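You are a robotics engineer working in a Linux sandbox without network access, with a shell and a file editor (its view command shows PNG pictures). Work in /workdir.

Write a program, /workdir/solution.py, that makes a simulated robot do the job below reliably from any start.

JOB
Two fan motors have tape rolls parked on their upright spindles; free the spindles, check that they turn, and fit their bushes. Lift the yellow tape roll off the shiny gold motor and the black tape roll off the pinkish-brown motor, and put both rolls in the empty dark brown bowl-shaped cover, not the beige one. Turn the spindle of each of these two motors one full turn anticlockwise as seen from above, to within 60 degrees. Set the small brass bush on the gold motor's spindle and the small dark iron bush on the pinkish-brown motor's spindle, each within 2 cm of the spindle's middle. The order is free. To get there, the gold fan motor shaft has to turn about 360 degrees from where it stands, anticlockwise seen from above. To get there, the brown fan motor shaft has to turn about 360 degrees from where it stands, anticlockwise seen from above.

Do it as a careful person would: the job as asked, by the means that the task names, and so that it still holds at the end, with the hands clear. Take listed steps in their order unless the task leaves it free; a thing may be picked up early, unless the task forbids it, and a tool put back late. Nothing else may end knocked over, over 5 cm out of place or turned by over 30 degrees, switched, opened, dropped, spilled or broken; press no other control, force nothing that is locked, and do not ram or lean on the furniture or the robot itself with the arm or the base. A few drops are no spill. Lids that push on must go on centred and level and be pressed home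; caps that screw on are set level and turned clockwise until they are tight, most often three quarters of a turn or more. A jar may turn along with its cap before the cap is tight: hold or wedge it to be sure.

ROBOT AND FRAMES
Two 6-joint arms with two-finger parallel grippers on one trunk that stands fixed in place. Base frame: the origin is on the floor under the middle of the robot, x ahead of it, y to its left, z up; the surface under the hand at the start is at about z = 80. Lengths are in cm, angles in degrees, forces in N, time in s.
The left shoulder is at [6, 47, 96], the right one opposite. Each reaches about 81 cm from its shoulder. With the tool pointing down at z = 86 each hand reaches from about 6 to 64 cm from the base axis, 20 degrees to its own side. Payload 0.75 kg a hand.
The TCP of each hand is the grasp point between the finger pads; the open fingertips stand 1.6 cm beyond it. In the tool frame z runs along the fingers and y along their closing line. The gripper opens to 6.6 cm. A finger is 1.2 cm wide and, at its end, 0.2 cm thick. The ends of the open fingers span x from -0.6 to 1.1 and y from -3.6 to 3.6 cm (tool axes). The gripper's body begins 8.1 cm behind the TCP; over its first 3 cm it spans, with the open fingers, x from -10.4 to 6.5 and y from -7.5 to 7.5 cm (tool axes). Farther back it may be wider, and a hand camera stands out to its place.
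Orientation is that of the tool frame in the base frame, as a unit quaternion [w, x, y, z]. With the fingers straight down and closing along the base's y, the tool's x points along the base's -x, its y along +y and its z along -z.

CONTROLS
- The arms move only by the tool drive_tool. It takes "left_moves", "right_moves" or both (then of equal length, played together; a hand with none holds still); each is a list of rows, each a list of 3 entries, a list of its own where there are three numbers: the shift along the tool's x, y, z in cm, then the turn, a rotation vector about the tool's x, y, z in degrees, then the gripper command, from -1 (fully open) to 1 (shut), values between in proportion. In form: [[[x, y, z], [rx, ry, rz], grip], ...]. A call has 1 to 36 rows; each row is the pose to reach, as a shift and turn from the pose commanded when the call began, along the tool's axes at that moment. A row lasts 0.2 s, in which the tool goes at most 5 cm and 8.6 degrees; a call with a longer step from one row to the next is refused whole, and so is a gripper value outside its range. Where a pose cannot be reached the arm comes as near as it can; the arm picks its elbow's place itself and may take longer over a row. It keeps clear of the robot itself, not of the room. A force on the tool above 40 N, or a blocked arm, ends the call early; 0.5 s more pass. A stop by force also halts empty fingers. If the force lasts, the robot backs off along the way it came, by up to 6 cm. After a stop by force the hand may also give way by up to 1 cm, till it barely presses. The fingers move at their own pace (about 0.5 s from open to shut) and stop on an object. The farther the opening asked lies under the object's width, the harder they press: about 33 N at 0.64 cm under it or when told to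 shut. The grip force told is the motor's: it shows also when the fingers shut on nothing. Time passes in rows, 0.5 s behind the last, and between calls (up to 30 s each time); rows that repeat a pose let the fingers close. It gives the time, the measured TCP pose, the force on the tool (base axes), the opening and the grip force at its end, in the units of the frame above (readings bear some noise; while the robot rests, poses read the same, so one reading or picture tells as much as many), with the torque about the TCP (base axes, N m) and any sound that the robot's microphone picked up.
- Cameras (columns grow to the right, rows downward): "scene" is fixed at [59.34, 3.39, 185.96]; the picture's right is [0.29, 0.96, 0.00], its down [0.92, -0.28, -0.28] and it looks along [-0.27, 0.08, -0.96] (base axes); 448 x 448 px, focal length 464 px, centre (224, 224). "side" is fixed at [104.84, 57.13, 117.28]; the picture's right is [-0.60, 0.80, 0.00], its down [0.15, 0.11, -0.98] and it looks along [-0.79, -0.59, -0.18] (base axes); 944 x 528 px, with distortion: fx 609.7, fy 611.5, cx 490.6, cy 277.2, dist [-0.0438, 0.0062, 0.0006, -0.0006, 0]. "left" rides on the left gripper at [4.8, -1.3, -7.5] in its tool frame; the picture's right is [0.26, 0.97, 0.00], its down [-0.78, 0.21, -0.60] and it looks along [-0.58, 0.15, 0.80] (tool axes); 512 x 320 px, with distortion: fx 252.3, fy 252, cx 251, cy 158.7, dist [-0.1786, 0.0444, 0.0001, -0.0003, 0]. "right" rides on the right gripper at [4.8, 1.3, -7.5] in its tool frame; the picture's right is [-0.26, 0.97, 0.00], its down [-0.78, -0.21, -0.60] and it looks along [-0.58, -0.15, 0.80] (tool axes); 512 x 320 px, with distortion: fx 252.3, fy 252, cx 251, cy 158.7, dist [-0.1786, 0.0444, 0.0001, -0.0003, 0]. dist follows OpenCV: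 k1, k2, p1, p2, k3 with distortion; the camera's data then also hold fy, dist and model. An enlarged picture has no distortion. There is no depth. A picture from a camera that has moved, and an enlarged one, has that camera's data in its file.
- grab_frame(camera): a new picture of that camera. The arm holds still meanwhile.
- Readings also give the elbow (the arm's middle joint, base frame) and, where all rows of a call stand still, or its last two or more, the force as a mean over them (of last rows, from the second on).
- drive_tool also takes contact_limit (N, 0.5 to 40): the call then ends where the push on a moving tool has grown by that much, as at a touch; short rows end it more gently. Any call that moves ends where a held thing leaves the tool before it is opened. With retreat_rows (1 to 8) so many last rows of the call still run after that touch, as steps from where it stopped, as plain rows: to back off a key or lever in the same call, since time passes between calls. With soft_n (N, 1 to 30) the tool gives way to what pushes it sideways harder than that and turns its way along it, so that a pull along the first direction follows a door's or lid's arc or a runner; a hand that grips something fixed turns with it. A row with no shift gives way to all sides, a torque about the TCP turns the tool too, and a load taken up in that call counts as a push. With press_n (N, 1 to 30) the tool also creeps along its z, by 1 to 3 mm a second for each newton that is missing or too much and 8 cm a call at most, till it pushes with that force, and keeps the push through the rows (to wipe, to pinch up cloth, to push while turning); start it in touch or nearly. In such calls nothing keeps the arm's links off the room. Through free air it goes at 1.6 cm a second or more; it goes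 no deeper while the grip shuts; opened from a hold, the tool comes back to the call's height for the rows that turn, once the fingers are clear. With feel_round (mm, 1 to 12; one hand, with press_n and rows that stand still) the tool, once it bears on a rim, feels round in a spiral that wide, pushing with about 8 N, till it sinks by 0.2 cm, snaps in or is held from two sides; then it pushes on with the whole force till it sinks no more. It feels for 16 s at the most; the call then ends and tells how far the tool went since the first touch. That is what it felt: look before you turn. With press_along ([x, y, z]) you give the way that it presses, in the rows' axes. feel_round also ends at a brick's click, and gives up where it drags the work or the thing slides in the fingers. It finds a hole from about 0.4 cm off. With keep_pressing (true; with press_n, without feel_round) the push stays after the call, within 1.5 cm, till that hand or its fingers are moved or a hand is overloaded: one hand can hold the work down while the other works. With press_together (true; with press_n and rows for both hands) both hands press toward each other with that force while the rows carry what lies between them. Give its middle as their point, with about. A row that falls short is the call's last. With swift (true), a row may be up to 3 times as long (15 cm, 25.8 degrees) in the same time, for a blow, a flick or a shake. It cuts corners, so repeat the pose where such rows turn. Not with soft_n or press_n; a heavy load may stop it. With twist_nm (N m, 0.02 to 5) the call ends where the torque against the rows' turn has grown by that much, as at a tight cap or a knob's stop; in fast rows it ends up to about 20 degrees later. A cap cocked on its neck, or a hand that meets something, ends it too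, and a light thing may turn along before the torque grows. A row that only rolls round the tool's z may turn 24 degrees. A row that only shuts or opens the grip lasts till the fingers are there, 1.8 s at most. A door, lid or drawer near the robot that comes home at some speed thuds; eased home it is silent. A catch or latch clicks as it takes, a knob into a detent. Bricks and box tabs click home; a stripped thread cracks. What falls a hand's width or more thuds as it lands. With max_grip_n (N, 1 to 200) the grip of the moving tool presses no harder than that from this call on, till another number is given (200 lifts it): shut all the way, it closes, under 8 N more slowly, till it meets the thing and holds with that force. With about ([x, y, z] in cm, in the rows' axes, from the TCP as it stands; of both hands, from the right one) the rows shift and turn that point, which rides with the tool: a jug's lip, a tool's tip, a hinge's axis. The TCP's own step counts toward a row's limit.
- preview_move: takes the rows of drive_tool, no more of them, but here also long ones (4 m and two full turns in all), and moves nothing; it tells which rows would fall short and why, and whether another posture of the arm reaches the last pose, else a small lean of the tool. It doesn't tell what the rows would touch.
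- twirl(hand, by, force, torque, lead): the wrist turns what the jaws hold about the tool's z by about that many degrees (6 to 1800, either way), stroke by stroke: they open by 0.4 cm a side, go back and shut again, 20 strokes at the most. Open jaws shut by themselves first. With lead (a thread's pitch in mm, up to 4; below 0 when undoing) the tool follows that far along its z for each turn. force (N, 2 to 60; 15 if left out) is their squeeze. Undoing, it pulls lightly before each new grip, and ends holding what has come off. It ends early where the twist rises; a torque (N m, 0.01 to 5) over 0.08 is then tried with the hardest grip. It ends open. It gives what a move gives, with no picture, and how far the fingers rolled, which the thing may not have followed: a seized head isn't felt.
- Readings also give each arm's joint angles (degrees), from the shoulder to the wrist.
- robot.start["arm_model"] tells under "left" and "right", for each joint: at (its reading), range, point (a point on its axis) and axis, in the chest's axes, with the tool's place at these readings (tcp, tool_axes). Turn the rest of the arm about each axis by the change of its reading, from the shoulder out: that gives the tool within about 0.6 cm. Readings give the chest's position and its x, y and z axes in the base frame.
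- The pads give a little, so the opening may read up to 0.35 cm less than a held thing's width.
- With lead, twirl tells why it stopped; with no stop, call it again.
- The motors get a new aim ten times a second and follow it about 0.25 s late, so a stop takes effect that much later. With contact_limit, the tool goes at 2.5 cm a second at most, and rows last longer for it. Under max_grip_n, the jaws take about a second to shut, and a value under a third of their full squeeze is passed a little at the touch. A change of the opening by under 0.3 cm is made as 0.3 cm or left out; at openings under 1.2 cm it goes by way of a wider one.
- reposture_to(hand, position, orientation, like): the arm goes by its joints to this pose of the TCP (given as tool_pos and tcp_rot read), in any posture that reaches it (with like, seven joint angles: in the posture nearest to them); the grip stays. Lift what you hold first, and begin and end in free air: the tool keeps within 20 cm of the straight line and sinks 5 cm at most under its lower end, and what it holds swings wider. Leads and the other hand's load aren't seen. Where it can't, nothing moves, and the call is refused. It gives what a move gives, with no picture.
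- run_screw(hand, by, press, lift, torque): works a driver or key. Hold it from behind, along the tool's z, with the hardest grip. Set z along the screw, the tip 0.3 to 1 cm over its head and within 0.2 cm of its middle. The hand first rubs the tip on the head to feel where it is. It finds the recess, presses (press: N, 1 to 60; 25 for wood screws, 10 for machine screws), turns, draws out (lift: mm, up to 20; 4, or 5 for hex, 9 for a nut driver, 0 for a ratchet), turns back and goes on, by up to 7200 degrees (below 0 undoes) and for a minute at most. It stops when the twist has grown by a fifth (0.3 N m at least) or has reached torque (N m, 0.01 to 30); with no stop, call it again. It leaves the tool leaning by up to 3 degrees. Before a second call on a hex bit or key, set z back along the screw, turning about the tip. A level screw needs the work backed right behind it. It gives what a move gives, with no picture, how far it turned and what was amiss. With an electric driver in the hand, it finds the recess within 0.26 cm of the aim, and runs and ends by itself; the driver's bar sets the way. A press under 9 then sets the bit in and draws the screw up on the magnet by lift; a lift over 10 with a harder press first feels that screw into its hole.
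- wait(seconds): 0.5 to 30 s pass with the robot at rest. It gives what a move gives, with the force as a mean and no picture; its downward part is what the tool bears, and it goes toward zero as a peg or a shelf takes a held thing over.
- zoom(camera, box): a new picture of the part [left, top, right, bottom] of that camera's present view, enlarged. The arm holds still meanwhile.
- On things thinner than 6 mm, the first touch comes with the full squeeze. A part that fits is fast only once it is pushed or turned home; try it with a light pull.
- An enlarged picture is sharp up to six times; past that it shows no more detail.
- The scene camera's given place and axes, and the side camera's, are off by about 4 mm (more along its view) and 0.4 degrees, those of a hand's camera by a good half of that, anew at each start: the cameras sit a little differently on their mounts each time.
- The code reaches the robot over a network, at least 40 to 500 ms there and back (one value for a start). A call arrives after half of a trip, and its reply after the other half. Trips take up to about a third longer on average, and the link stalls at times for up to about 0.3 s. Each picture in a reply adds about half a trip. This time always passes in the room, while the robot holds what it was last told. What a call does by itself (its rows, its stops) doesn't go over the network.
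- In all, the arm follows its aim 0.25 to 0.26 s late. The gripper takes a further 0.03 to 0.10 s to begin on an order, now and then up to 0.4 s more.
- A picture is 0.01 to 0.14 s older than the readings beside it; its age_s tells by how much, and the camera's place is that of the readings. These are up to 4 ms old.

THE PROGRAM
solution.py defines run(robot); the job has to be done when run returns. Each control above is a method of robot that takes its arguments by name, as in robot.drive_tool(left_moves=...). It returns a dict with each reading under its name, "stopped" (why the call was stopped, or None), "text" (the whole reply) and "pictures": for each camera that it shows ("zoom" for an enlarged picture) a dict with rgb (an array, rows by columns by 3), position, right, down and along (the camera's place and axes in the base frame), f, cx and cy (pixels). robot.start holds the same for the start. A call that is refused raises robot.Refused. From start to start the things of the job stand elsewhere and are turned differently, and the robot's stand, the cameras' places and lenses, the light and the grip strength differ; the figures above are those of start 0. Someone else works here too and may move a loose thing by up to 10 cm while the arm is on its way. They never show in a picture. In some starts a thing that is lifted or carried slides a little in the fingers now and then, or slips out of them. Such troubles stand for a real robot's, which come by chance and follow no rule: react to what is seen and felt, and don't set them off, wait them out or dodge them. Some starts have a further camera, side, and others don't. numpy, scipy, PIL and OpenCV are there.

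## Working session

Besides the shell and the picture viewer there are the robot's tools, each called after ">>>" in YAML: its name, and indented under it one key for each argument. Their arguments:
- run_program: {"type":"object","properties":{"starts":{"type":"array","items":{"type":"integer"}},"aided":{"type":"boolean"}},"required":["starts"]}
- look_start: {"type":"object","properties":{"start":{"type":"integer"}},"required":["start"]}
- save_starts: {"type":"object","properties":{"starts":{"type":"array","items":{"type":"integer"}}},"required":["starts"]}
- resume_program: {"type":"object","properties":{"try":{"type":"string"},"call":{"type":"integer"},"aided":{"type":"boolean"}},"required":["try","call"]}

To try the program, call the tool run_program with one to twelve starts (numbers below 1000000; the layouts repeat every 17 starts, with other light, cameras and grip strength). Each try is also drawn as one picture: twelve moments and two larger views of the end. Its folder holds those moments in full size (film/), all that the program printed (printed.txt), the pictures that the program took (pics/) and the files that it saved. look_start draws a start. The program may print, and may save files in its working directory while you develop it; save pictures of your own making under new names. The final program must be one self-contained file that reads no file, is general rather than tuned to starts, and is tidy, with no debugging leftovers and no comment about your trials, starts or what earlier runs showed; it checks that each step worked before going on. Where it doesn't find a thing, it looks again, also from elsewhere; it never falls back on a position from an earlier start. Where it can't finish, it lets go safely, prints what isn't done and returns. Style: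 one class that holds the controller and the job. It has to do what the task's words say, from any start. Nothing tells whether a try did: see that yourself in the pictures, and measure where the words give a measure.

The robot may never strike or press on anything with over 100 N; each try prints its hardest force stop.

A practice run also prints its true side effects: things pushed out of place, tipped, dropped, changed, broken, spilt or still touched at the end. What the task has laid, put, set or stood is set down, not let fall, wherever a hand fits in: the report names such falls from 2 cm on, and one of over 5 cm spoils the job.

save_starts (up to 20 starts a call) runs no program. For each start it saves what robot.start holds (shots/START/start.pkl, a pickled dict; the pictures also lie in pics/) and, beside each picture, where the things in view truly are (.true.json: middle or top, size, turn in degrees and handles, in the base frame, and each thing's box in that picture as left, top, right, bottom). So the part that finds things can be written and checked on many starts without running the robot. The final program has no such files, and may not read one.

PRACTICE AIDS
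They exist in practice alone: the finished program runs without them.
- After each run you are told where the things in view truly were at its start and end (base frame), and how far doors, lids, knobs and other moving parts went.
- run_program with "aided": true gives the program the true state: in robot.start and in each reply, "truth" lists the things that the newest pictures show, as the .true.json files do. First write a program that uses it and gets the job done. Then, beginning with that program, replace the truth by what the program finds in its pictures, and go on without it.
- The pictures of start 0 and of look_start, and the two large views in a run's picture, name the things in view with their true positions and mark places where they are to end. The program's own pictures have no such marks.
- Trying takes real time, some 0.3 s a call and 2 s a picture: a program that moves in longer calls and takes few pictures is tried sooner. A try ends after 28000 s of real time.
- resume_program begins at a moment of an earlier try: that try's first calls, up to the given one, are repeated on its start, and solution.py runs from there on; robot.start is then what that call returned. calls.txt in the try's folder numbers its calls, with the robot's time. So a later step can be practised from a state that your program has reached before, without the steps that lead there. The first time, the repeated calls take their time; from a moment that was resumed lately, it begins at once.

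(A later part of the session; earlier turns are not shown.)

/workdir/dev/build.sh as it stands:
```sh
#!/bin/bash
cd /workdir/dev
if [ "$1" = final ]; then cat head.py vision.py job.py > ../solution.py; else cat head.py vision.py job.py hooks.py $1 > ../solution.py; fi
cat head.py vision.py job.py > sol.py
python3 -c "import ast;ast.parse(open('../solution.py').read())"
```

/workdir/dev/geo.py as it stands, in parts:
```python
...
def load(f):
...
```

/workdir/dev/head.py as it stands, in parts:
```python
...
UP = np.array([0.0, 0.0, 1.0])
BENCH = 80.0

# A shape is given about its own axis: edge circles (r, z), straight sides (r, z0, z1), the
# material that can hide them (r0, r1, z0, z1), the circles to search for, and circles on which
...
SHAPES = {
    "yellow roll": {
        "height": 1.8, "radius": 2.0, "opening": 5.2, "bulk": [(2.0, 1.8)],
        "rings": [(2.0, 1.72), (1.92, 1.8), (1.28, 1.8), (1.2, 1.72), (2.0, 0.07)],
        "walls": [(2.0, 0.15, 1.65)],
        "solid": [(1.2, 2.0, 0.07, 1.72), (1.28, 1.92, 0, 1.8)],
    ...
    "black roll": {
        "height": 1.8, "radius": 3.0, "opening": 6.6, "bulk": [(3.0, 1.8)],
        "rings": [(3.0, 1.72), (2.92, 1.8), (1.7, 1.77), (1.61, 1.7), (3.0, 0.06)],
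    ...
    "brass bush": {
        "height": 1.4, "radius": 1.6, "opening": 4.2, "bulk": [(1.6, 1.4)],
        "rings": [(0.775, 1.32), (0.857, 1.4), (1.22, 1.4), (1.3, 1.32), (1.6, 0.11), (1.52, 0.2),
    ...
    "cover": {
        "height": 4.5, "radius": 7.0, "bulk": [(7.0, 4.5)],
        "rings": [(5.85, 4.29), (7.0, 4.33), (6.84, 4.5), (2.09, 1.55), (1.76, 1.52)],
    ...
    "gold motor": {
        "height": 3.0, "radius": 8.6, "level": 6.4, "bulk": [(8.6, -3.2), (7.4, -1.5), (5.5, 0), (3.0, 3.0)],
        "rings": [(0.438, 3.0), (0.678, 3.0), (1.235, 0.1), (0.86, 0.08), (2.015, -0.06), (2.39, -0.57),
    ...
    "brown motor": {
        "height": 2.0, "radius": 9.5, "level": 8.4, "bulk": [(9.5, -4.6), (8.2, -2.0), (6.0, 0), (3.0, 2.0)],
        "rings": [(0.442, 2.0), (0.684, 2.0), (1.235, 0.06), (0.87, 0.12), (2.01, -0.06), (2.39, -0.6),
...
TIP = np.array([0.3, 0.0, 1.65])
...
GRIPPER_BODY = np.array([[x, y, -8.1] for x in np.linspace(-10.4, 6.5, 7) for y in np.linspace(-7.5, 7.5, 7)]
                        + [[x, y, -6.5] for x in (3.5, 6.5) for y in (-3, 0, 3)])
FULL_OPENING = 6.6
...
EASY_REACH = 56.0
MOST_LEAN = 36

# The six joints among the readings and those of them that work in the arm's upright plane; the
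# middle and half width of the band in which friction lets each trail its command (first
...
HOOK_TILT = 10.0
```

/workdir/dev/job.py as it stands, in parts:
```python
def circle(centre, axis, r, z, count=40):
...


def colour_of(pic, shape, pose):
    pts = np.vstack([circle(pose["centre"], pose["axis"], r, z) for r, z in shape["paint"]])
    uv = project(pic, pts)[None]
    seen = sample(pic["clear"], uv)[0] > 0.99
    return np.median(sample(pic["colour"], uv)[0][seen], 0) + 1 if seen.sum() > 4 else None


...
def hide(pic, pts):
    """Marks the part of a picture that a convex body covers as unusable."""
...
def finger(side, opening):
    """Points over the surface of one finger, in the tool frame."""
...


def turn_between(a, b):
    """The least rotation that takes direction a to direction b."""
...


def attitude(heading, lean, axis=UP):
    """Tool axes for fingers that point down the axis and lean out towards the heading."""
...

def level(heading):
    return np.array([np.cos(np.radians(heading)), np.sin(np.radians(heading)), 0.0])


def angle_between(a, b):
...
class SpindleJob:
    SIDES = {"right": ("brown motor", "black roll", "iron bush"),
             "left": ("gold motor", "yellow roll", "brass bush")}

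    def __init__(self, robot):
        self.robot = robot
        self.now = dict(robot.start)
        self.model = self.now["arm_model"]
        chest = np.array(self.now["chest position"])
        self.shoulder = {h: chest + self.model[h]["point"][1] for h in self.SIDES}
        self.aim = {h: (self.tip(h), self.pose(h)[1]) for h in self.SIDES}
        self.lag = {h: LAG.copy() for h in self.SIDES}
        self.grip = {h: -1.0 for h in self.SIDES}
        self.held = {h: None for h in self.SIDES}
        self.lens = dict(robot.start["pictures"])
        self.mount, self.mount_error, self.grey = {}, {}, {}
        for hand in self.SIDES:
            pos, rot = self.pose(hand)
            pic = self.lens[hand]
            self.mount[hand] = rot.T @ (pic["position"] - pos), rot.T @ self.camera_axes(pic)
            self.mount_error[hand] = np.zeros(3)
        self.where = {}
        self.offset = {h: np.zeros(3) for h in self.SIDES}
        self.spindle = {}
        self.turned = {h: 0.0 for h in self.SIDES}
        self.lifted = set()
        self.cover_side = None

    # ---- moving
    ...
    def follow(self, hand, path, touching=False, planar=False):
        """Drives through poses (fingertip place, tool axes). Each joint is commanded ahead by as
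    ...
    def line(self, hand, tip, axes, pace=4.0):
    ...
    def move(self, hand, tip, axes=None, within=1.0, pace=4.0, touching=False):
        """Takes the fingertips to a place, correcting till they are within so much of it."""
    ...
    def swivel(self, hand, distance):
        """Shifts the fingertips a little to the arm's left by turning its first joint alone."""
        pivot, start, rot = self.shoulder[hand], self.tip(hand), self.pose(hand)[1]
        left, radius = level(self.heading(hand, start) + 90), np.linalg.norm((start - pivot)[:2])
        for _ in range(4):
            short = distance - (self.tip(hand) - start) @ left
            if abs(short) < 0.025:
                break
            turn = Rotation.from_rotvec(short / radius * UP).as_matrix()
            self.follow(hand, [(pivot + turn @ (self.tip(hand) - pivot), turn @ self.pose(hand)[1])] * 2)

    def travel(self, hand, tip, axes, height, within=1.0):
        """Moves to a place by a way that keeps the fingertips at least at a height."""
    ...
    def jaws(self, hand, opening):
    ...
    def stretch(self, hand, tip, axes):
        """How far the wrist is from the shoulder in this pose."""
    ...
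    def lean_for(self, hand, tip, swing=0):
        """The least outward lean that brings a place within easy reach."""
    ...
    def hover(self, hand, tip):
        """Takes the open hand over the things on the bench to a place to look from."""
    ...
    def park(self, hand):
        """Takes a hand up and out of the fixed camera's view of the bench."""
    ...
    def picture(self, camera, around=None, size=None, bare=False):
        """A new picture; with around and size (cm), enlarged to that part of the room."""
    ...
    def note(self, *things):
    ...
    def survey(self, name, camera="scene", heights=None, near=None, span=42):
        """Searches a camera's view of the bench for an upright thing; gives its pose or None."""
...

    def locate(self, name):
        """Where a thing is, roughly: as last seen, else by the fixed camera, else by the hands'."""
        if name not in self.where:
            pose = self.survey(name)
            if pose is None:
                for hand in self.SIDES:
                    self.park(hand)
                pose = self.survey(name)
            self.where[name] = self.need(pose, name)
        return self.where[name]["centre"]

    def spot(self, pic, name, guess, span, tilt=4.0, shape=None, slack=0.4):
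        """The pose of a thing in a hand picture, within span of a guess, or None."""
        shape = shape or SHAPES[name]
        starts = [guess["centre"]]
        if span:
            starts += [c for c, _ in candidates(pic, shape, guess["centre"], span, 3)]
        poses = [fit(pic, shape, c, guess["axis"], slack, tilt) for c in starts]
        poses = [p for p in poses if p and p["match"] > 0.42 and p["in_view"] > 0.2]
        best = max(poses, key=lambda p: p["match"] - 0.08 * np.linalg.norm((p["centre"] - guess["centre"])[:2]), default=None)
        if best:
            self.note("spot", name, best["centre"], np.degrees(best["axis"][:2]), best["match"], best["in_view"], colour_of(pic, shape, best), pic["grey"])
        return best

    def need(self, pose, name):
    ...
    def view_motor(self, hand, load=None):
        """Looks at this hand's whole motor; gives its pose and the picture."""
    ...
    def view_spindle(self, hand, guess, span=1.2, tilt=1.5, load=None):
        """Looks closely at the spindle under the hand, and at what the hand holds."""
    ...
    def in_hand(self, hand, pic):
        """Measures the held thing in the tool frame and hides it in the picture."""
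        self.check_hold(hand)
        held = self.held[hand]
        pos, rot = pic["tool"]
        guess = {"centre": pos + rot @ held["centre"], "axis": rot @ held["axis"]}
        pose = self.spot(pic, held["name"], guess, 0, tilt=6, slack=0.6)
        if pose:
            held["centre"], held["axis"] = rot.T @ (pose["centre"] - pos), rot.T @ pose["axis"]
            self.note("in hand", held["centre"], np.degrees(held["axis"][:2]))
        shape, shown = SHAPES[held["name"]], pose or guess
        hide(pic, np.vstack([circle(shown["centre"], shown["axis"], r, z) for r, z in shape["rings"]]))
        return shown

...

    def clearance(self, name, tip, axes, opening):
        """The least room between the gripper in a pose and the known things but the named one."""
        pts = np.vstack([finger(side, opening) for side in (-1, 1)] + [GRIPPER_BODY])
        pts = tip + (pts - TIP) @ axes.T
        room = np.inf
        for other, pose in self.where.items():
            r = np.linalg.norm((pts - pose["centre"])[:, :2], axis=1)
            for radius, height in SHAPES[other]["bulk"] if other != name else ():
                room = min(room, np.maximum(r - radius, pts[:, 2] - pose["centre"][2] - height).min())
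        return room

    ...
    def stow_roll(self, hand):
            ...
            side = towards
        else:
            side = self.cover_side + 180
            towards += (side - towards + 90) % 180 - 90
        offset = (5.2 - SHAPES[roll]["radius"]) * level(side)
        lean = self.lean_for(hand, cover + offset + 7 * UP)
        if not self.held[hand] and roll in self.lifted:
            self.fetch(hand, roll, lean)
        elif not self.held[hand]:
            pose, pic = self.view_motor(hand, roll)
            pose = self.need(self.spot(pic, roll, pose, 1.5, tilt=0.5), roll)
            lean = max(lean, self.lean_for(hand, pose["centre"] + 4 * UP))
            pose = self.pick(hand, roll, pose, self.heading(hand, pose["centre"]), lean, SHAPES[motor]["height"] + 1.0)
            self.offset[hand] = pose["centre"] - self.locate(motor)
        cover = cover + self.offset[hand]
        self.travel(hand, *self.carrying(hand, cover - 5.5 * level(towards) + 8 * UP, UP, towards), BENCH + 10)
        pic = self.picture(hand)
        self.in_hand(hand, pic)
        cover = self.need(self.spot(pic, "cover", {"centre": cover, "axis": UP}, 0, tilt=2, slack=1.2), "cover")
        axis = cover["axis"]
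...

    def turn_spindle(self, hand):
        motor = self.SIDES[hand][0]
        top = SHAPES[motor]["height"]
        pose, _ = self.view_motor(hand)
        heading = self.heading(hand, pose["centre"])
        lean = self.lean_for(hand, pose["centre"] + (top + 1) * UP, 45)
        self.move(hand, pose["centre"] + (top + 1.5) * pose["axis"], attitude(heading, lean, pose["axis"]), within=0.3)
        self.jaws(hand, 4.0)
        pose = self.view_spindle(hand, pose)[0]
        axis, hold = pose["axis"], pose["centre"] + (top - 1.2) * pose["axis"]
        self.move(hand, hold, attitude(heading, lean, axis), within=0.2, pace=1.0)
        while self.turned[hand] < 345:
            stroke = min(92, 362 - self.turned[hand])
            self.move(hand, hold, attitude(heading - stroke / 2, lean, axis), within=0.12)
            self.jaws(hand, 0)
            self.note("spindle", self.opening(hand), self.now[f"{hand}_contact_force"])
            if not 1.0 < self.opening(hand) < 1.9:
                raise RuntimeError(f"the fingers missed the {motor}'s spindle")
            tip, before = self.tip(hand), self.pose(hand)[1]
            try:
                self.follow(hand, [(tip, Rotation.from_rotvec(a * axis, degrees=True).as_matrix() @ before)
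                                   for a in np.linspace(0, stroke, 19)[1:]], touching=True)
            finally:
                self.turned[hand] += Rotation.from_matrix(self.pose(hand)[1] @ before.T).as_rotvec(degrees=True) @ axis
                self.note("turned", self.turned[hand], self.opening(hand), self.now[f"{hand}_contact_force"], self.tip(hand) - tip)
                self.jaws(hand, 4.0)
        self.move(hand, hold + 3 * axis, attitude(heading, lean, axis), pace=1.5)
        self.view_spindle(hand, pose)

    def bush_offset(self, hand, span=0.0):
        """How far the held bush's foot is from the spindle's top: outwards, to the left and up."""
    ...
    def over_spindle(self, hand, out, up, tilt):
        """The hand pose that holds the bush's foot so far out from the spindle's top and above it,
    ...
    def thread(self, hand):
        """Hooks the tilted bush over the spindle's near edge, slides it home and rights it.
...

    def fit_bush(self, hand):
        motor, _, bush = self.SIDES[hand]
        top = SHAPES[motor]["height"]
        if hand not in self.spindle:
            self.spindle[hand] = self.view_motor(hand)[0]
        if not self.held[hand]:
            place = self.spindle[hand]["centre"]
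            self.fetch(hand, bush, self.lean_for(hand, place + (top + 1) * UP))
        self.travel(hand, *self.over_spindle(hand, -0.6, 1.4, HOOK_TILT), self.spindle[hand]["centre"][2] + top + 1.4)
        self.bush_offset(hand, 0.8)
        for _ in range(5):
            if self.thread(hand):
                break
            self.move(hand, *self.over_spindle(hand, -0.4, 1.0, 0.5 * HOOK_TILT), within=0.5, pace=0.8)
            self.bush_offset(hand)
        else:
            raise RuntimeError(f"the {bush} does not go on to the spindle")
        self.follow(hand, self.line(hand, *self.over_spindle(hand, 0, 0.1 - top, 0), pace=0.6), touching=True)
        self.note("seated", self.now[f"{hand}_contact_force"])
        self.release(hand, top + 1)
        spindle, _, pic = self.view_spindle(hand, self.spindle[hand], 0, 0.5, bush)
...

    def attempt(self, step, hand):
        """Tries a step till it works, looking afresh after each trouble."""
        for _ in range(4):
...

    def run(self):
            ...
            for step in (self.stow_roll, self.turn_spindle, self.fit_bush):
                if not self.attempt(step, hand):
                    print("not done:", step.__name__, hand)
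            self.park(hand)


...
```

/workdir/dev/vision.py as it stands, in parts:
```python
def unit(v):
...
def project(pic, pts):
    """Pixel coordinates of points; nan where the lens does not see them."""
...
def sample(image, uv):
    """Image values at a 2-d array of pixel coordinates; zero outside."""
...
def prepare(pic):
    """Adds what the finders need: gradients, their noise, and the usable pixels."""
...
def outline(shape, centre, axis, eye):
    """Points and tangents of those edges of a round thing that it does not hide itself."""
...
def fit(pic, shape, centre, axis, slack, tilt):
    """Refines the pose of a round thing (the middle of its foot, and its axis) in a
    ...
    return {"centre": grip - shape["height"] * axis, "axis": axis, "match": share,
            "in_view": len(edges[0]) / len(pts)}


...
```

View /tmp/a.png

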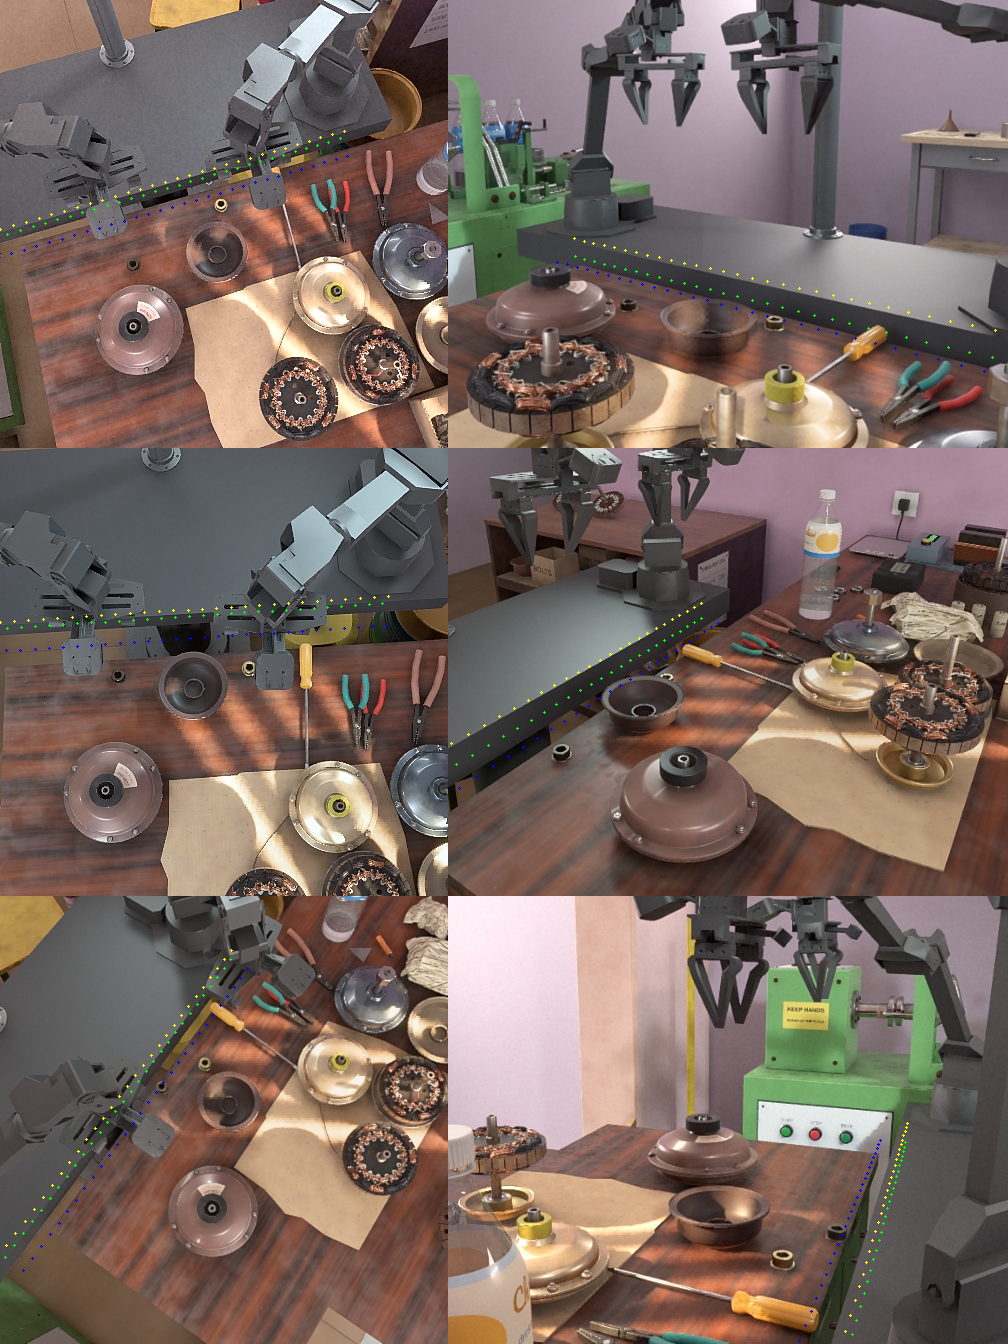

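```bash
cd /workdir && cp dev/job.py dev/job_v3.py && python3 - <<'E'
h=open('dev/head.py').read()
h=h.replace('"bulk": [(2.0, 1.8)]','"bulk": [(0, 2.0, 1.8)]').replace('"bulk": [(3.0, 1.8)]','"bulk": [(0, 3.0, 1.8)]').replace('"bulk": [(1.6, 1.4)]','"bulk": [(0, 1.6, 1.4)]')
h=h.replace('"opening": 5.2','"opening": 5.0')
h=h.replace('"bulk": [(7.0, 4.5)]','"bulk": [(5.7, 7.0, 4.5), (0, 7.0, 0.6)]')
h=h.replace(''' "bulk": [(8.6, -3.2), (7.4, -1.5), (5.5, 0), (3.0, 3.0)],''','''
        "bulk": [(0, 0.8, 3.0), (0, 2.5, 0), (0, 5.5, -0.8), (0, 7.4, -1.6), (0, 8.6, -3.2)],''')
h=h.replace(''' "bulk": [(9.5, -4.6), (8.2, -2.0), (6.0, 0), (3.0, 2.0)],''','''
        "bulk": [(0, 0.8, 2.0), (0, 2.5, 0), (0, 6.0, -0.9), (0, 8.2, -2.1), (0, 9.5, -4.7)],''')
h=h.replace('''MOST_LEAN = 36
''','''MOST_LEAN = 36
TURNING_LEANS = range(-30, 43, 6)
''')
h=h.replace("BENCH = 80.0\n","BENCH = 80.0\nSTAND_FRONT, STAND_TOP = 18.5, 82.5\n")
open('dev/head.py','w').write(h)

v=open('dev/vision.py').read()
v+='''

def any_pose(pic, shape, middle, span):
    """Fits of a round thing that may lie any way up, with its middle within span of a place."""
    sight = middle - pic["position"]
    scale = pic["f"] / (sight @ pic["along"])
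    step = max(1.0, scale * shape["radius"] / 20)
    rim = int(1.5 * scale * shape["radius"] / step)
    n = int(span * scale / step) + rim
    steps = np.arange(-n, n + 1) * step
    at = project(pic, middle)
    uv = at + np.stack(np.meshgrid(steps, steps), -1)
    flat = cv2.GaussianBlur(sample(cv2.GaussianBlur(pic["tone"], (0, 0), 0.5 * step), uv), (0, 0), 0.7)
    clear = cv2.erode(sample(pic["clear"], uv), np.ones((5, 5), np.uint8)) > 0.99
    if not clear.any():
        return []
    gx, gy = cv2.Sobel(flat, -1, 1, 0) / 8, cv2.Sobel(flat, -1, 0, 1) / 8
    power = (gx * gx + gy * gy).sum(2)
    norm = clear / (power + 4 * np.median(power[clear]) + 1e-4)
    fields = np.float32((gx * gx - gy * gy).sum(2) * norm), np.float32((2 * gx * gy).sum(2) * norm)
    k = np.arange(120) + 0.5
    slant, turn = np.arccos(1 - k / 60), 2.39996 * k
    axes = np.stack([np.sin(slant) * np.cos(turn), np.sin(slant) * np.sin(turn), np.cos(slant)], 1)
    rough = []
    for axis in np.vstack([UP, -UP, axes]):
        centre = middle - 0.5 * shape["height"] * axis
        pts, tangents = outline(shape, centre, axis, pic["position"])
        uv = project(pic, pts)
        along = project(pic, pts + 0.01 * tangents) - uv
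        angle = 2 * np.arctan2(along[:, 0], -along[:, 1])
        cols, rows = (np.nan_to_num((uv - at) / step).round().clip(-rim, rim).astype(int) + rim).T
        score = 0
        for field, part in zip(fields, (np.cos(angle), np.sin(angle))):
            kernel = np.zeros((2 * rim + 1,) * 2, np.float32)
            np.add.at(kernel, (rows, cols), np.nan_to_num(part))
            score = score + cv2.matchTemplate(field, cv2.GaussianBlur(kernel, (0, 0), 0.7), cv2.TM_CCORR)
        _, best, _, peak = cv2.minMaxLoc(score)
        du, dv = steps[np.array(peak) + rim] / scale
        rough.append((best / np.sqrt(len(pts)), centre + du * np.array(pic["right"]) + dv * np.array(pic["down"]), axis))
    poses = [fit(pic, shape, centre, axis, 0.8, 8) for _, centre, axis in sorted(rough, key=lambda r: -r[0])[:10]]
    return [pose for pose in poses if pose]
'''
v=v.replace('''            "in_view": len(edges[0]) / len(pts)}''','''            "in_view": len(edges[0]) / len(pts), "points": len(edges[0])}''')
open('dev/vision.py','w').write(v)

s=open('dev/job.py').read()
s=s.replace('''def colour_of(''','''def body(shape, pose):
    """Points on the edges of a thing in a pose."""
    return np.vstack([circle(pose["centre"], pose["axis"], r, z) for r, z in shape["rings"]])


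def middle_of(shape, pose):
    return pose["centre"] + 0.5 * shape["height"] * pose["axis"]


def support(pose):
    """The normal of what a thing lies on, as its own axis tells it."""
    axis = pose["axis"]
    return axis * np.sign(axis[2]) if abs(axis[2]) > 0.8 else UP


def colour_of(''')
s=s.replace('''def level(heading):''','''def lean_of(axis):
    """The lean of the tool at which a thing with this axis in the tool frame is upright."""
    return float(np.degrees(np.arctan2(-axis[0], -axis[2])))


def level(heading):''')
s=s.replace('''    SIDES = {"right": ("brown motor", "black roll", "iron bush"),
             "left": ("gold motor", "yellow roll", "brass bush")}''','''    SIDES = {"left": ("gold motor", "yellow roll", "brass bush"),
             "right": ("brown motor", "black roll", "iron bush")}''')
s=s.replace('''        self.lifted = set()
        self.cover_side = None
''','''        self.lifted, self.laid = set(), set()
        self.cover_side = None
        self.before = None
        self.bench_edge = np.inf
''')
a=s.index('    def locate(self'); b=s.index('    def spot(self')
s=s[:a]+'''    def recognise(self, pic, name, place, span):
        """The pose of a thing that may lie any way up near a place, or None."""
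        shape = SHAPES[name]
        poses = any_pose(pic, shape, place + 0.6 * shape["height"] * UP, span)
        poses = [p for p in poses if p["match"] > 0.45 and p["in_view"] > 0.6]
        best = max(poses, key=lambda p: (p["match"] - 0.3) * np.sqrt(p["points"]), default=None)
        if best:
            self.note("recognise", name, middle_of(shape, best), best["axis"], best["match"], best["points"], colour_of(pic, shape, best), pic["grey"])
        if best and "roll" in name and best["axis"][2] < 0:
            best.update(centre=best["centre"] + shape["height"] * best["axis"], axis=-best["axis"])
        return best

    def search(self, name):
        """Looks for a fallen thing where the fixed camera's view has changed."""
        shape, pic, cell = SHAPES[name], self.picture("scene"), 0.3
        grid = np.stack(np.meshgrid(np.arange(STAND_FRONT, 75, cell), np.arange(-42, 58, cell), 0.0), -1)[:, :, 0]
        grid[..., 2] = self.ground(grid)
        gain = np.median(pic["tone"], (0, 1)) / np.median(self.before["tone"], (0, 1))
        change = np.linalg.norm(cv2.GaussianBlur(pic["tone"] - gain * self.before["tone"], (0, 0), 0.8), axis=2)
        change = sample(np.float32(change), project(pic, grid + 0.6 * shape["height"] * UP))
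        change = np.minimum(change, 2.0)
        width = 0.6 * shape["radius"] / cell
        blobs = cv2.GaussianBlur(change, (0, 0), width) - cv2.GaussianBlur(change, (0, 0), 3 * width)
        peaks = np.argwhere((blobs >= cv2.dilate(blobs, np.ones((15, 15), np.uint8))) & (blobs > 0.08))
        found = []
        for i, j in sorted(peaks, key=lambda p: -blobs[p[0], p[1]])[:5]:
            self.note("change", grid[i, j], float(blobs[i, j]))
            close = self.picture("scene", grid[i, j], 2 * shape["radius"] + 5)
            pose = self.recognise(close, name, grid[i, j], shape["radius"])
            if pose:
                sight = middle_of(shape, pose) - close["position"]
                pose["centre"] = pose["centre"] + sight * (grid[i, j, 2] + 0.6 * shape["height"] - middle_of(shape, pose)[2]) / sight[2]
                found.append(pose)
        return max(found, key=lambda p: (p["match"] - 0.3) * np.sqrt(p["points"]), default=None)

    def ground(self, places):
        """The height of what is known to lie under places, spindles apart."""
        top = np.full(places.shape[:-1], BENCH)
        for name in {"cover", "gold motor", "brown motor"} & set(self.where):
            centre = self.where[name]["centre"]
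            r = np.linalg.norm((places - centre)[..., :2], axis=-1)
            for r0, r1, z in SHAPES[name]["bulk"]:
                top = np.where((r0 == 0) & (1 < r1) & (r < r1), np.maximum(top, centre[2] + z), top)
        return top

    def locate(self, name):
        """Where a thing is, roughly: as last seen, else by the fixed camera, else by the hands'."""
        if name not in self.where:
            for hand in self.SIDES:
                self.park(hand)
            pose = self.search(name) if name in self.lifted else None
            pose = pose or self.survey(name)
            self.where[name] = self.need(pose, name)
            self.bench_edge = min(self.bench_edge, pose["centre"][0] - SHAPES[name]["radius"])
        return self.where[name]["centre"]

'''+s[b:]
s=s.replace('''        hide(pic, np.vstack([circle(shown["centre"], shown["axis"], r, z) for r, z in shape["rings"]]))
''','''        hide(pic, body(shape, shown))
''')
a=s.index('    def clearance(self'); b=s.index('    def turn_spindle(self')
s=s[:a]+'''    def strain(self, hand, name, tip, axes):
        """How badly a pose suits the hand: for want of reach, or of room among the known things."""
        opening = SHAPES[name]["opening"]
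        pts = np.vstack([finger(side, opening)[::3] for side in (-1, 1)] + [GRIPPER_BODY]) - TIP
        wanted = np.clip(-0.5 * pts[:, 2], 0.2, 1.5)
        pts = tip + pts @ axes.T
        gaps = [pts[:, 2] - BENCH + 0.3, np.maximum(pts[:, 0] - STAND_FRONT, pts[:, 2] - STAND_TOP)]
        for other, pose in self.where.items():
            r = np.linalg.norm((pts - pose["centre"])[:, :2], axis=1)
            gaps += [np.maximum(np.maximum(r - r1, r0 - r), pts[:, 2] - pose["centre"][2] - top)
                     for r0, r1, top in SHAPES[other]["bulk"] if other != name]
        far = self.stretch(hand, tip + 2 * UP, axes) - EASY_REACH
        return 4 * np.maximum(wanted - gaps, 0).max(1).sum() + max(far, 0) + 10 * max(far - 3, 0)

    def grip_point(self, name, pose, axes):
        """Where the fingertips go to hold a thing as deep as what it lies on allows."""
        shape, up = SHAPES[name], support(pose)
        waist = pose["centre"] + 0.6 * shape["height"] * pose["axis"]
        room = ((waist - body(shape, pose)) @ up).max() - 0.3 - 0.5 * abs(axes[:, 0] @ up)
        return waist + axes[:, 2] * min(room / -(axes[:, 2] @ up), 0.8)

    def best_grip(self, hand, name, pose, leans):
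        """The heading and lean that suit the hand best for taking a thing, with their cost. An
        upright thing is taken at one of the leans, a fallen one so that it can be turned upright."""
        out, up, axis = self.heading(hand, pose["centre"]), support(pose), pose["axis"]
        swings = range(-90, 91, 15)
        if abs(axis[2]) <= 0.8:
            along = (np.degrees(np.arctan2(axis[1], axis[0])) - out + 90) % 180 - 90
            swings = [s for s in (along - 180, along, along + 180) if abs(s) < 115]
        choices = []
        for swing in swings:
            for lean in leans if axis[2] > 0.8 else TURNING_LEANS:
                axes = attitude(out + swing, lean, up)
                needed = lean_of(axes.T @ axis)
                left = max(needed - TURNING_LEANS[-1], TURNING_LEANS[0] - needed, 0)
                cost = self.strain(hand, name, self.grip_point(name, pose, axes), axes)
                choices.append((cost + abs(swing) / 60 + abs(lean) / 15 + left / 5, out + swing, lean))
        self.note("grip", hand, np.array(min(choices)) - [0, out, 0])
        return min(choices)

    def pick(self, hand, name, pose, heading, lean, clear):
        """Grips a thing across its outside and lifts it by clear; gives the pose it had."""
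        shape, upright = SHAPES[name], pose["axis"][2] > 0.98
        for _ in range(3):
            axes = attitude(heading, lean, support(pose))
            self.move(hand, self.grip_point(name, pose, axes) + (clear - 0.3) * support(pose), axes, within=0.3)
            pic = self.picture(hand, middle_of(shape, pose), 2 * shape["radius"] + 2.5)
            seen = self.spot(pic, name, pose, 1.5, tilt=2) if upright else self.spot(pic, name, pose, 0, tilt=6, slack=1.0)
            last, pose = pose, self.need(seen, name)
            if np.linalg.norm(pose["centre"] - last["centre"]) < 0.8 and angle_between(pose["axis"], last["axis"]) < 2.5:
                break
        up = support(pose)
        axes = attitude(heading, lean, up)
        axes = turn_between(axes[:, 1], unit(axes[:, 1] - (axes[:, 1] @ pose["axis"]) * pose["axis"])) @ axes
        tip = self.grip_point(name, pose, axes)
        self.jaws(hand, shape["opening"])
        self.move(hand, tip + (((body(shape, pose) - tip) @ up).max() + 0.5) * up, axes, within=0.2, pace=1.5)
        self.move(hand, tip, axes, within=0.3, pace=0.5, touching=True)
        pos, rot = self.pose(hand)
        self.jaws(hand, 0)
        self.note("gripped", name, self.opening(hand))
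        if not 1.2 * shape["radius"] < self.opening(hand) < 2 * shape["radius"] + 0.3:
            self.jaws(hand, shape["opening"])
            self.need(None, name)
        self.held[hand] = {"name": name, "centre": rot.T @ (pose["centre"] - pos) * [1, 0, 1], "axis": rot.T @ pose["axis"]}
        self.where.pop(name, None)
        self.lifted.add(name)
        self.move(hand, self.tip(hand) + clear * UP, axes, pace=1.0)
        return pose

    def fetch(self, hand, name, leans):
        """Picks a loose thing up from where it lies."""
        shape, rough = SHAPES[name], self.where[name]
        place = middle_of(shape, rough) - 0.5 * shape["height"] * UP
        self.hover(hand, place - 3 * level(self.heading(hand, place)) + 12 * UP)
        pic = self.picture(hand, place, 10 + 2 * shape["radius"])
        if name in self.lifted:
            pose = self.recognise(pic, name, place, 3)
        else:
            pose = self.spot(pic, name, rough, 3.5, tilt=2)
        self.need(pose, name)
        shift = place + 0.5 * shape["height"] * UP - middle_of(shape, pose)
        _, heading, lean = self.best_grip(hand, name, dict(pose, centre=pose["centre"] + np.clip(shift, -1, 1) * [1, 1, 0]), leans)
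        self.move(hand, middle_of(shape, pose) + 7 * UP, attitude(heading, lean, support(pose)))
        self.jaws(hand, shape["opening"])
        self.pick(hand, name, pose, heading, lean, 3.0 if pose["axis"][2] > 0.8 else 2 * shape["radius"] + 1)
        self.in_hand(hand, self.picture(hand, self.tip(hand), 2 * shape["radius"] + 2.5))

    def set_down(self, hand, taker):
        """Puts the held thing, as near upright as the hand can turn it, on a clear part of the
        bench that the taker's hand reaches."""
        held = self.held[hand]
        name, shape = held["name"], SHAPES[held["name"]]
        ends = sorted(self.where[motor]["centre"][1] for motor, _, _ in self.SIDES.values() if motor in self.where)
        spots = np.array([[x, y, BENCH] for x in self.bench_edge + np.arange(6, 28, 3) for y in np.arange(ends[0] - 9, ends[-1] - 8, 3)])
        room = np.min([np.linalg.norm((spots - pose["centre"])[:, :2], axis=1) - SHAPES[other]["radius"]
                       for other, pose in self.where.items()], 0) - shape["radius"]
        needed, choices = lean_of(held["axis"]), []
        for spot, free in zip(spots, room):
            out = self.heading(hand, spot)
            if free < 1.5 or np.linalg.norm((spot - self.shoulder[taker])[:2]) > EASY_REACH + 8:
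                continue
            for lean in sorted(TURNING_LEANS, key=lambda lean: abs(lean - needed))[:3]:
                for swing in range(-90, 91, 30):
                    cost = self.strain(hand, name, spot + UP, attitude(out + swing, lean)) + abs(lean - needed) / 5
                    cost += abs(swing) / 60 + max(6 - free, 0) / 2 + np.linalg.norm(spot - self.tip(hand)) / 15
                    choices.append((cost, tuple(spot), out + swing, lean))
        if not choices:
            raise RuntimeError(f"there is no room to put the {name} down")
        cost, spot, heading, lean = min(choices)
        self.note("set down", name, cost, np.array(spot), heading - self.heading(hand, np.array(spot)), lean, needed)
        axes = attitude(heading, lean)
        pose = {"centre": axes @ (held["centre"] - TIP), "axis": axes @ held["axis"]}
        lowest = min(body(shape, pose)[:, 2].min(), -0.7 * abs(axes[2, 0]))
        tip = spot - middle_of(shape, pose) * [1, 1, 0] + (0.15 - lowest) * UP
        here = self.tip(hand)
        height = self.ground(np.linspace(here, tip, 20)).max() + 2 * shape["radius"] + 4
        self.move(hand, np.r_[here[:2], max(here[2], height)], within=1.5)
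        self.move(hand, np.r_[tip[:2], height], attitude(self.heading(hand, tip), max(lean, 0)), within=1.5)
        self.move(hand, tip + 3 * UP, axes)
        self.move(hand, tip, axes, within=0.4, pace=0.6, touching=True)
        self.release(hand, 6)
        self.where[name] = {"centre": np.array(spot), "axis": UP}

    def take(self, hand, name, least_lean):
        """Gets a loose thing into the hand, upright and well gripped. A fallen thing is set
        upright first, and one that is out of reach is brought nearer by the other hand."""
        shape, leans = SHAPES[name], range(least_lean, MOST_LEAN + 1, 2)
        other = next(h for h in self.SIDES if h != hand)
        for _ in range(5):
            self.locate(name)
            own = self.best_grip(hand, name, self.where[name], leans)[0]
            helped = own > 8 and self.best_grip(other, name, self.where[name], range(0, MOST_LEAN + 1, 4))[0] < own - 4
            if helped:
                self.park(hand)
                self.fetch(other, name, range(0, MOST_LEAN + 1, 4))
                self.set_down(other, hand)
                self.park(other)
                continue
            self.fetch(hand, name, leans)
            held = self.held[hand]
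            waist = held["centre"] + 0.6 * shape["height"] * held["axis"] - TIP
            if least_lean - 8 < lean_of(held["axis"]) < MOST_LEAN + 6 and abs(waist[0]) < 0.6 and waist[2] < 0.15:
                return
            self.set_down(hand, hand)
        raise RuntimeError(f"the {name} cannot be gripped well")

    def carrying(self, hand, centre, axis, heading):
        """The hand pose that puts the held thing at centre along axis."""
        held = self.held[hand]
        axes = attitude(heading, lean_of(held["axis"]), axis)
        axes = turn_between(axes @ held["axis"], axis) @ axes
        return centre + axes @ (TIP - held["centre"]), axes

    def release(self, hand, rise):
        self.held[hand] = None
        self.jaws(hand, self.opening(hand) + 1.0)
        self.move(hand, self.tip(hand) + rise * UP, pace=1.5)

    # ---- the job

    def lift_roll(self, hand, least_lean):
        motor, roll, _ = self.SIDES[hand]
        pose, pic = self.view_motor(hand, roll)
        pose = self.need(self.spot(pic, roll, pose, 1.5, tilt=0.5), roll)
        lean = max(least_lean, self.lean_for(hand, pose["centre"] + 4 * UP))
        pose = self.pick(hand, roll, pose, self.heading(hand, pose["centre"]), lean, SHAPES[motor]["height"] + 1.0)
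        self.offset[hand] = pose["centre"] - self.locate(motor)

    def in_cover(self, roll, pose, cover):
        offset = middle_of(SHAPES[roll], pose) - cover
        return np.linalg.norm(offset[:2]) < 4.5 and offset[2] < SHAPES["cover"]["height"]

    def stow_roll(self, hand):
        """Lays the roll in the cover, each roll on its own side."""
        roll = self.SIDES[hand][1]
        cover = self.locate("cover")
        if self.cover_side is None:
            self.cover_side = self.heading("right", cover)
        side = self.cover_side + (180 if hand == "left" else 0)
        towards = self.heading(hand, cover)
        towards += (side - towards + 90) % 180 - 90
        offset = (3.0 if hand == "left" else 2.3) * level(side)
        lean = self.lean_for(hand, cover + offset + 7 * UP)
        if not self.held[hand] and roll not in self.lifted:
            self.lift_roll(hand, lean)
        elif not self.held[hand]:
            self.locate(roll)
            if roll in self.laid and self.in_cover(roll, self.where[roll], cover):
                return
            self.take(hand, roll, lean)
        self.travel(hand, *self.carrying(hand, cover + self.offset[hand] - 5.5 * level(towards) + 7 * UP, UP, towards), BENCH + 9)
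        pic = self.picture(hand)
        self.in_hand(hand, pic)
        cover = {"centre": cover + self.offset[hand], "axis": UP}
        cover = self.need(self.spot(pic, "cover", cover, 0, tilt=1.2, slack=1.2), "cover")
        self.move(hand, *self.carrying(hand, cover["centre"] + 0.7 * offset + 5.8 * UP, cover["axis"], towards), within=0.4)
        pic = self.picture(hand)
        self.in_hand(hand, pic)
        cover = self.need(self.spot(pic, "cover", cover, 0, tilt=1.2, slack=0.8), "cover")
        centre, axis = cover["centre"], cover["axis"]
        offset = turn_between(UP, axis) @ offset
        self.move(hand, *self.carrying(hand, centre + 0.9 * offset + 5.2 * axis, axis, towards), within=0.3, pace=1.0)
        path = [self.carrying(hand, centre + share * offset + height * axis, axis, towards)
                for share, height in ((0.92, 4.8), (0.96, 4.2), (1, 3.6), (1, 3.0), (1, 2.4), (1, 2.0), (1, 1.8))]
        self.follow(hand, path, touching=True)
        self.note("placed", self.tip(hand) - path[-1][0], self.now[f"{hand}_contact_force"])
        self.release(hand, 5)
        self.laid.add(roll)
        self.jaws(hand, FULL_OPENING)
        self.move(hand, centre + offset - 4 * level(towards) + 10 * UP, within=1.5)
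        pose = self.recognise(self.picture(hand), roll, centre + offset + UP, 3)
        if not (pose and self.in_cover(roll, pose, centre)):
            raise RuntimeError(f"the {roll} is not seen in the cover")
        self.where[roll] = pose

'''+s[b:]
a=s.index('    def fit_bush(self'); b=s.index('    def attempt(self')
s=s[:a]+'''    def seated(self, hand):
        """Tells whether the bush sits at the foot of the spindle under the hand."""
        bush = self.SIDES[hand][2]
        spindle, _, pic = self.view_spindle(hand, self.spindle[hand], 0, 0.5, bush)
        pose = self.spot(pic, bush, spindle, 0, tilt=1)
        self.note("SEAT", pose and pose["centre"] - spindle["centre"], pose and pose["match"])
        return pose is not None and np.linalg.norm(pose["centre"] - spindle["centre"]) < 0.5

    def fit_bush(self, hand):
        motor, _, bush = self.SIDES[hand]
        top = SHAPES[motor]["height"]
        if hand not in self.spindle:
            self.spindle[hand] = self.view_motor(hand)[0]
        if not self.held[hand]:
            self.take(hand, bush, self.lean_for(hand, self.spindle[hand]["centre"] + (top + 1) * UP))
        self.travel(hand, *self.over_spindle(hand, -0.6, 1.4, HOOK_TILT), self.spindle[hand]["centre"][2] + top + 1.4)
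        self.bush_offset(hand, 0.8)
        for _ in range(5):
            if self.thread(hand):
                break
            self.move(hand, *self.over_spindle(hand, -0.4, 1.0, 0.5 * HOOK_TILT), within=0.5, pace=0.8)
            self.bush_offset(hand)
        else:
            raise RuntimeError(f"the {bush} does not go on to the spindle")
        self.follow(hand, self.line(hand, *self.over_spindle(hand, 0, 0.1 - top, 0), pace=0.6), touching=True)
        self.release(hand, top + 1)
        if not self.seated(hand):
            raise RuntimeError(f"the {bush} is not seated")

'''+s[b:]
s=s.replace('''                    if not self.held[hand]:
                        self.jaws(hand, max(self.opening(hand), 4.0))
                    self.park(hand)
''','''                    for h in self.SIDES:
                        if not self.held[h]:
                            self.jaws(h, max(self.opening(h), 4.0))
                        self.park(h)
''')
s=s.replace('''                if not self.attempt(step, hand):
''','''                if step != self.turn_spindle:
                    self.park(hand)
                    self.before = self.picture("scene")
                if not self.attempt(step, hand):
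''')
s=s.replace("for _ in range(4):\n            try:","for _ in range(5):\n            try:")
open('dev/job.py','w').write(s)
E
cat > dev/x5.py <<'E'


_rng = np.random.default_rng()
_c0 = SpindleJob.call
_LEFT = {'yellow roll': 1, 'black roll': 1, 'brass bush': 1, 'iron bush': 1}
_BUDGET = {}
def _drop(self, control, **args):
    if control == 'drive_tool':
        hand = 'left' if 'left_moves' in args else 'right'
        held = self.held[hand]; rows = args[hand + '_moves']
        if held and _LEFT[held['name']] > 0:
            n = held['name']
            _BUDGET.setdefault(n, int(_rng.integers(3, 26 if 'roll' in n else 30)))
            if _BUDGET[n] < len(rows):
                k = _BUDGET.pop(n); _LEFT[n] -= 1
                g = max(-1.0, 1 - 2 * (self.opening(hand) + 0.7) / 6.6)
                for r in rows[k:]: r[2] = g
                self.note('DROP', n, k, len(rows))
                reply = _c0(self, control, **args)
                _c0(self, control, **{hand + '_moves': [[[0, 0, 0], [0, 0, 0], g]] * 2})
                r2 = _c0(self, control, **{hand + '_moves': [[[0, 0, 0], [0, 0, 0], 1.0]]})
                return dict(r2, stopped=reply['stopped'])
            _BUDGET[n] -= len(rows)
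    return _c0(self, control, **args)
SpindleJob.call = _drop
SpindleJob.turn_spindle = lambda self, hand: self.view_spindle(hand, self.view_motor(hand)[0])
E
dev/build.sh x5.py; cat > /tmp/t.py <<'E'
import sys,pickle,time,numpy as np
sys.path.insert(0,'/workdir/dev');import sol
np.set_printoptions(precision=2,suppress=True)
L=pickle.load(open('/workdir/runs/013_start5/log.pkl','rb'))
for e in L:
    if e['kind']=='fit' and e['n'] in (35,115) and e['result']: last=e
    if e['kind']=='pic' and e['n']==115: p=e
pic=sol.prepare(p['pic']);t=time.time()
for name,c in (('yellow roll',[34.9,6.5,82]),('black roll',[36.6,8.9,83.9])):
  for r in sol.any_pose(pic,sol.SHAPES[name],np.array(c),3)[:6]: print(name,sol.middle_of(sol.SHAPES[name],r),r['axis'],round(r['match'],2),r['points'],round(r['in_view'],2))
print(time.time()-t)
E
python3 /tmp/t.py
```

```text
yellow roll [35.7   6.54 82.17] [-0.34 -0.37  0.87] 0.57 235 1.0
yellow roll [35.13  5.57 82.13] [0.4  0.78 0.48] 0.46 235 1.0
yellow roll [35.69  6.54 82.14] [-0.33 -0.37  0.87] 0.57 235 1.0
yellow roll [35.69  6.53 82.12] [-0.33 -0.36  0.87] 0.57 235 1.0
yellow roll [35.11  5.58 82.1 ] [0.41 0.77 0.49] 0.46 235 1.0
yellow roll [35.18  5.56 82.01] [0.36 0.78 0.51] 0.46 235 1.0
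black roll [35.55  8.67 86.3 ] [ 0.4  -0.53  0.75] 0.29 215 0.84
black roll [35.24  8.15 84.9 ] [ 0.45 -0.53  0.72] 0.24 233 0.94
black roll [34.69  5.94 81.84] [0.59 0.7  0.39] 0.28 259 1.0
black roll [35.99  7.41 84.96] [-0.71 -0.37  0.59] 0.23 243 1.0
black roll [35.75  8.34 86.34] [ 0.15 -0.6   0.79] 0.23 241 0.94
black roll [34.84  6.92 82.94] [0.55 0.05 0.83] 0.24 257 1.0
1.6142561435699463
```

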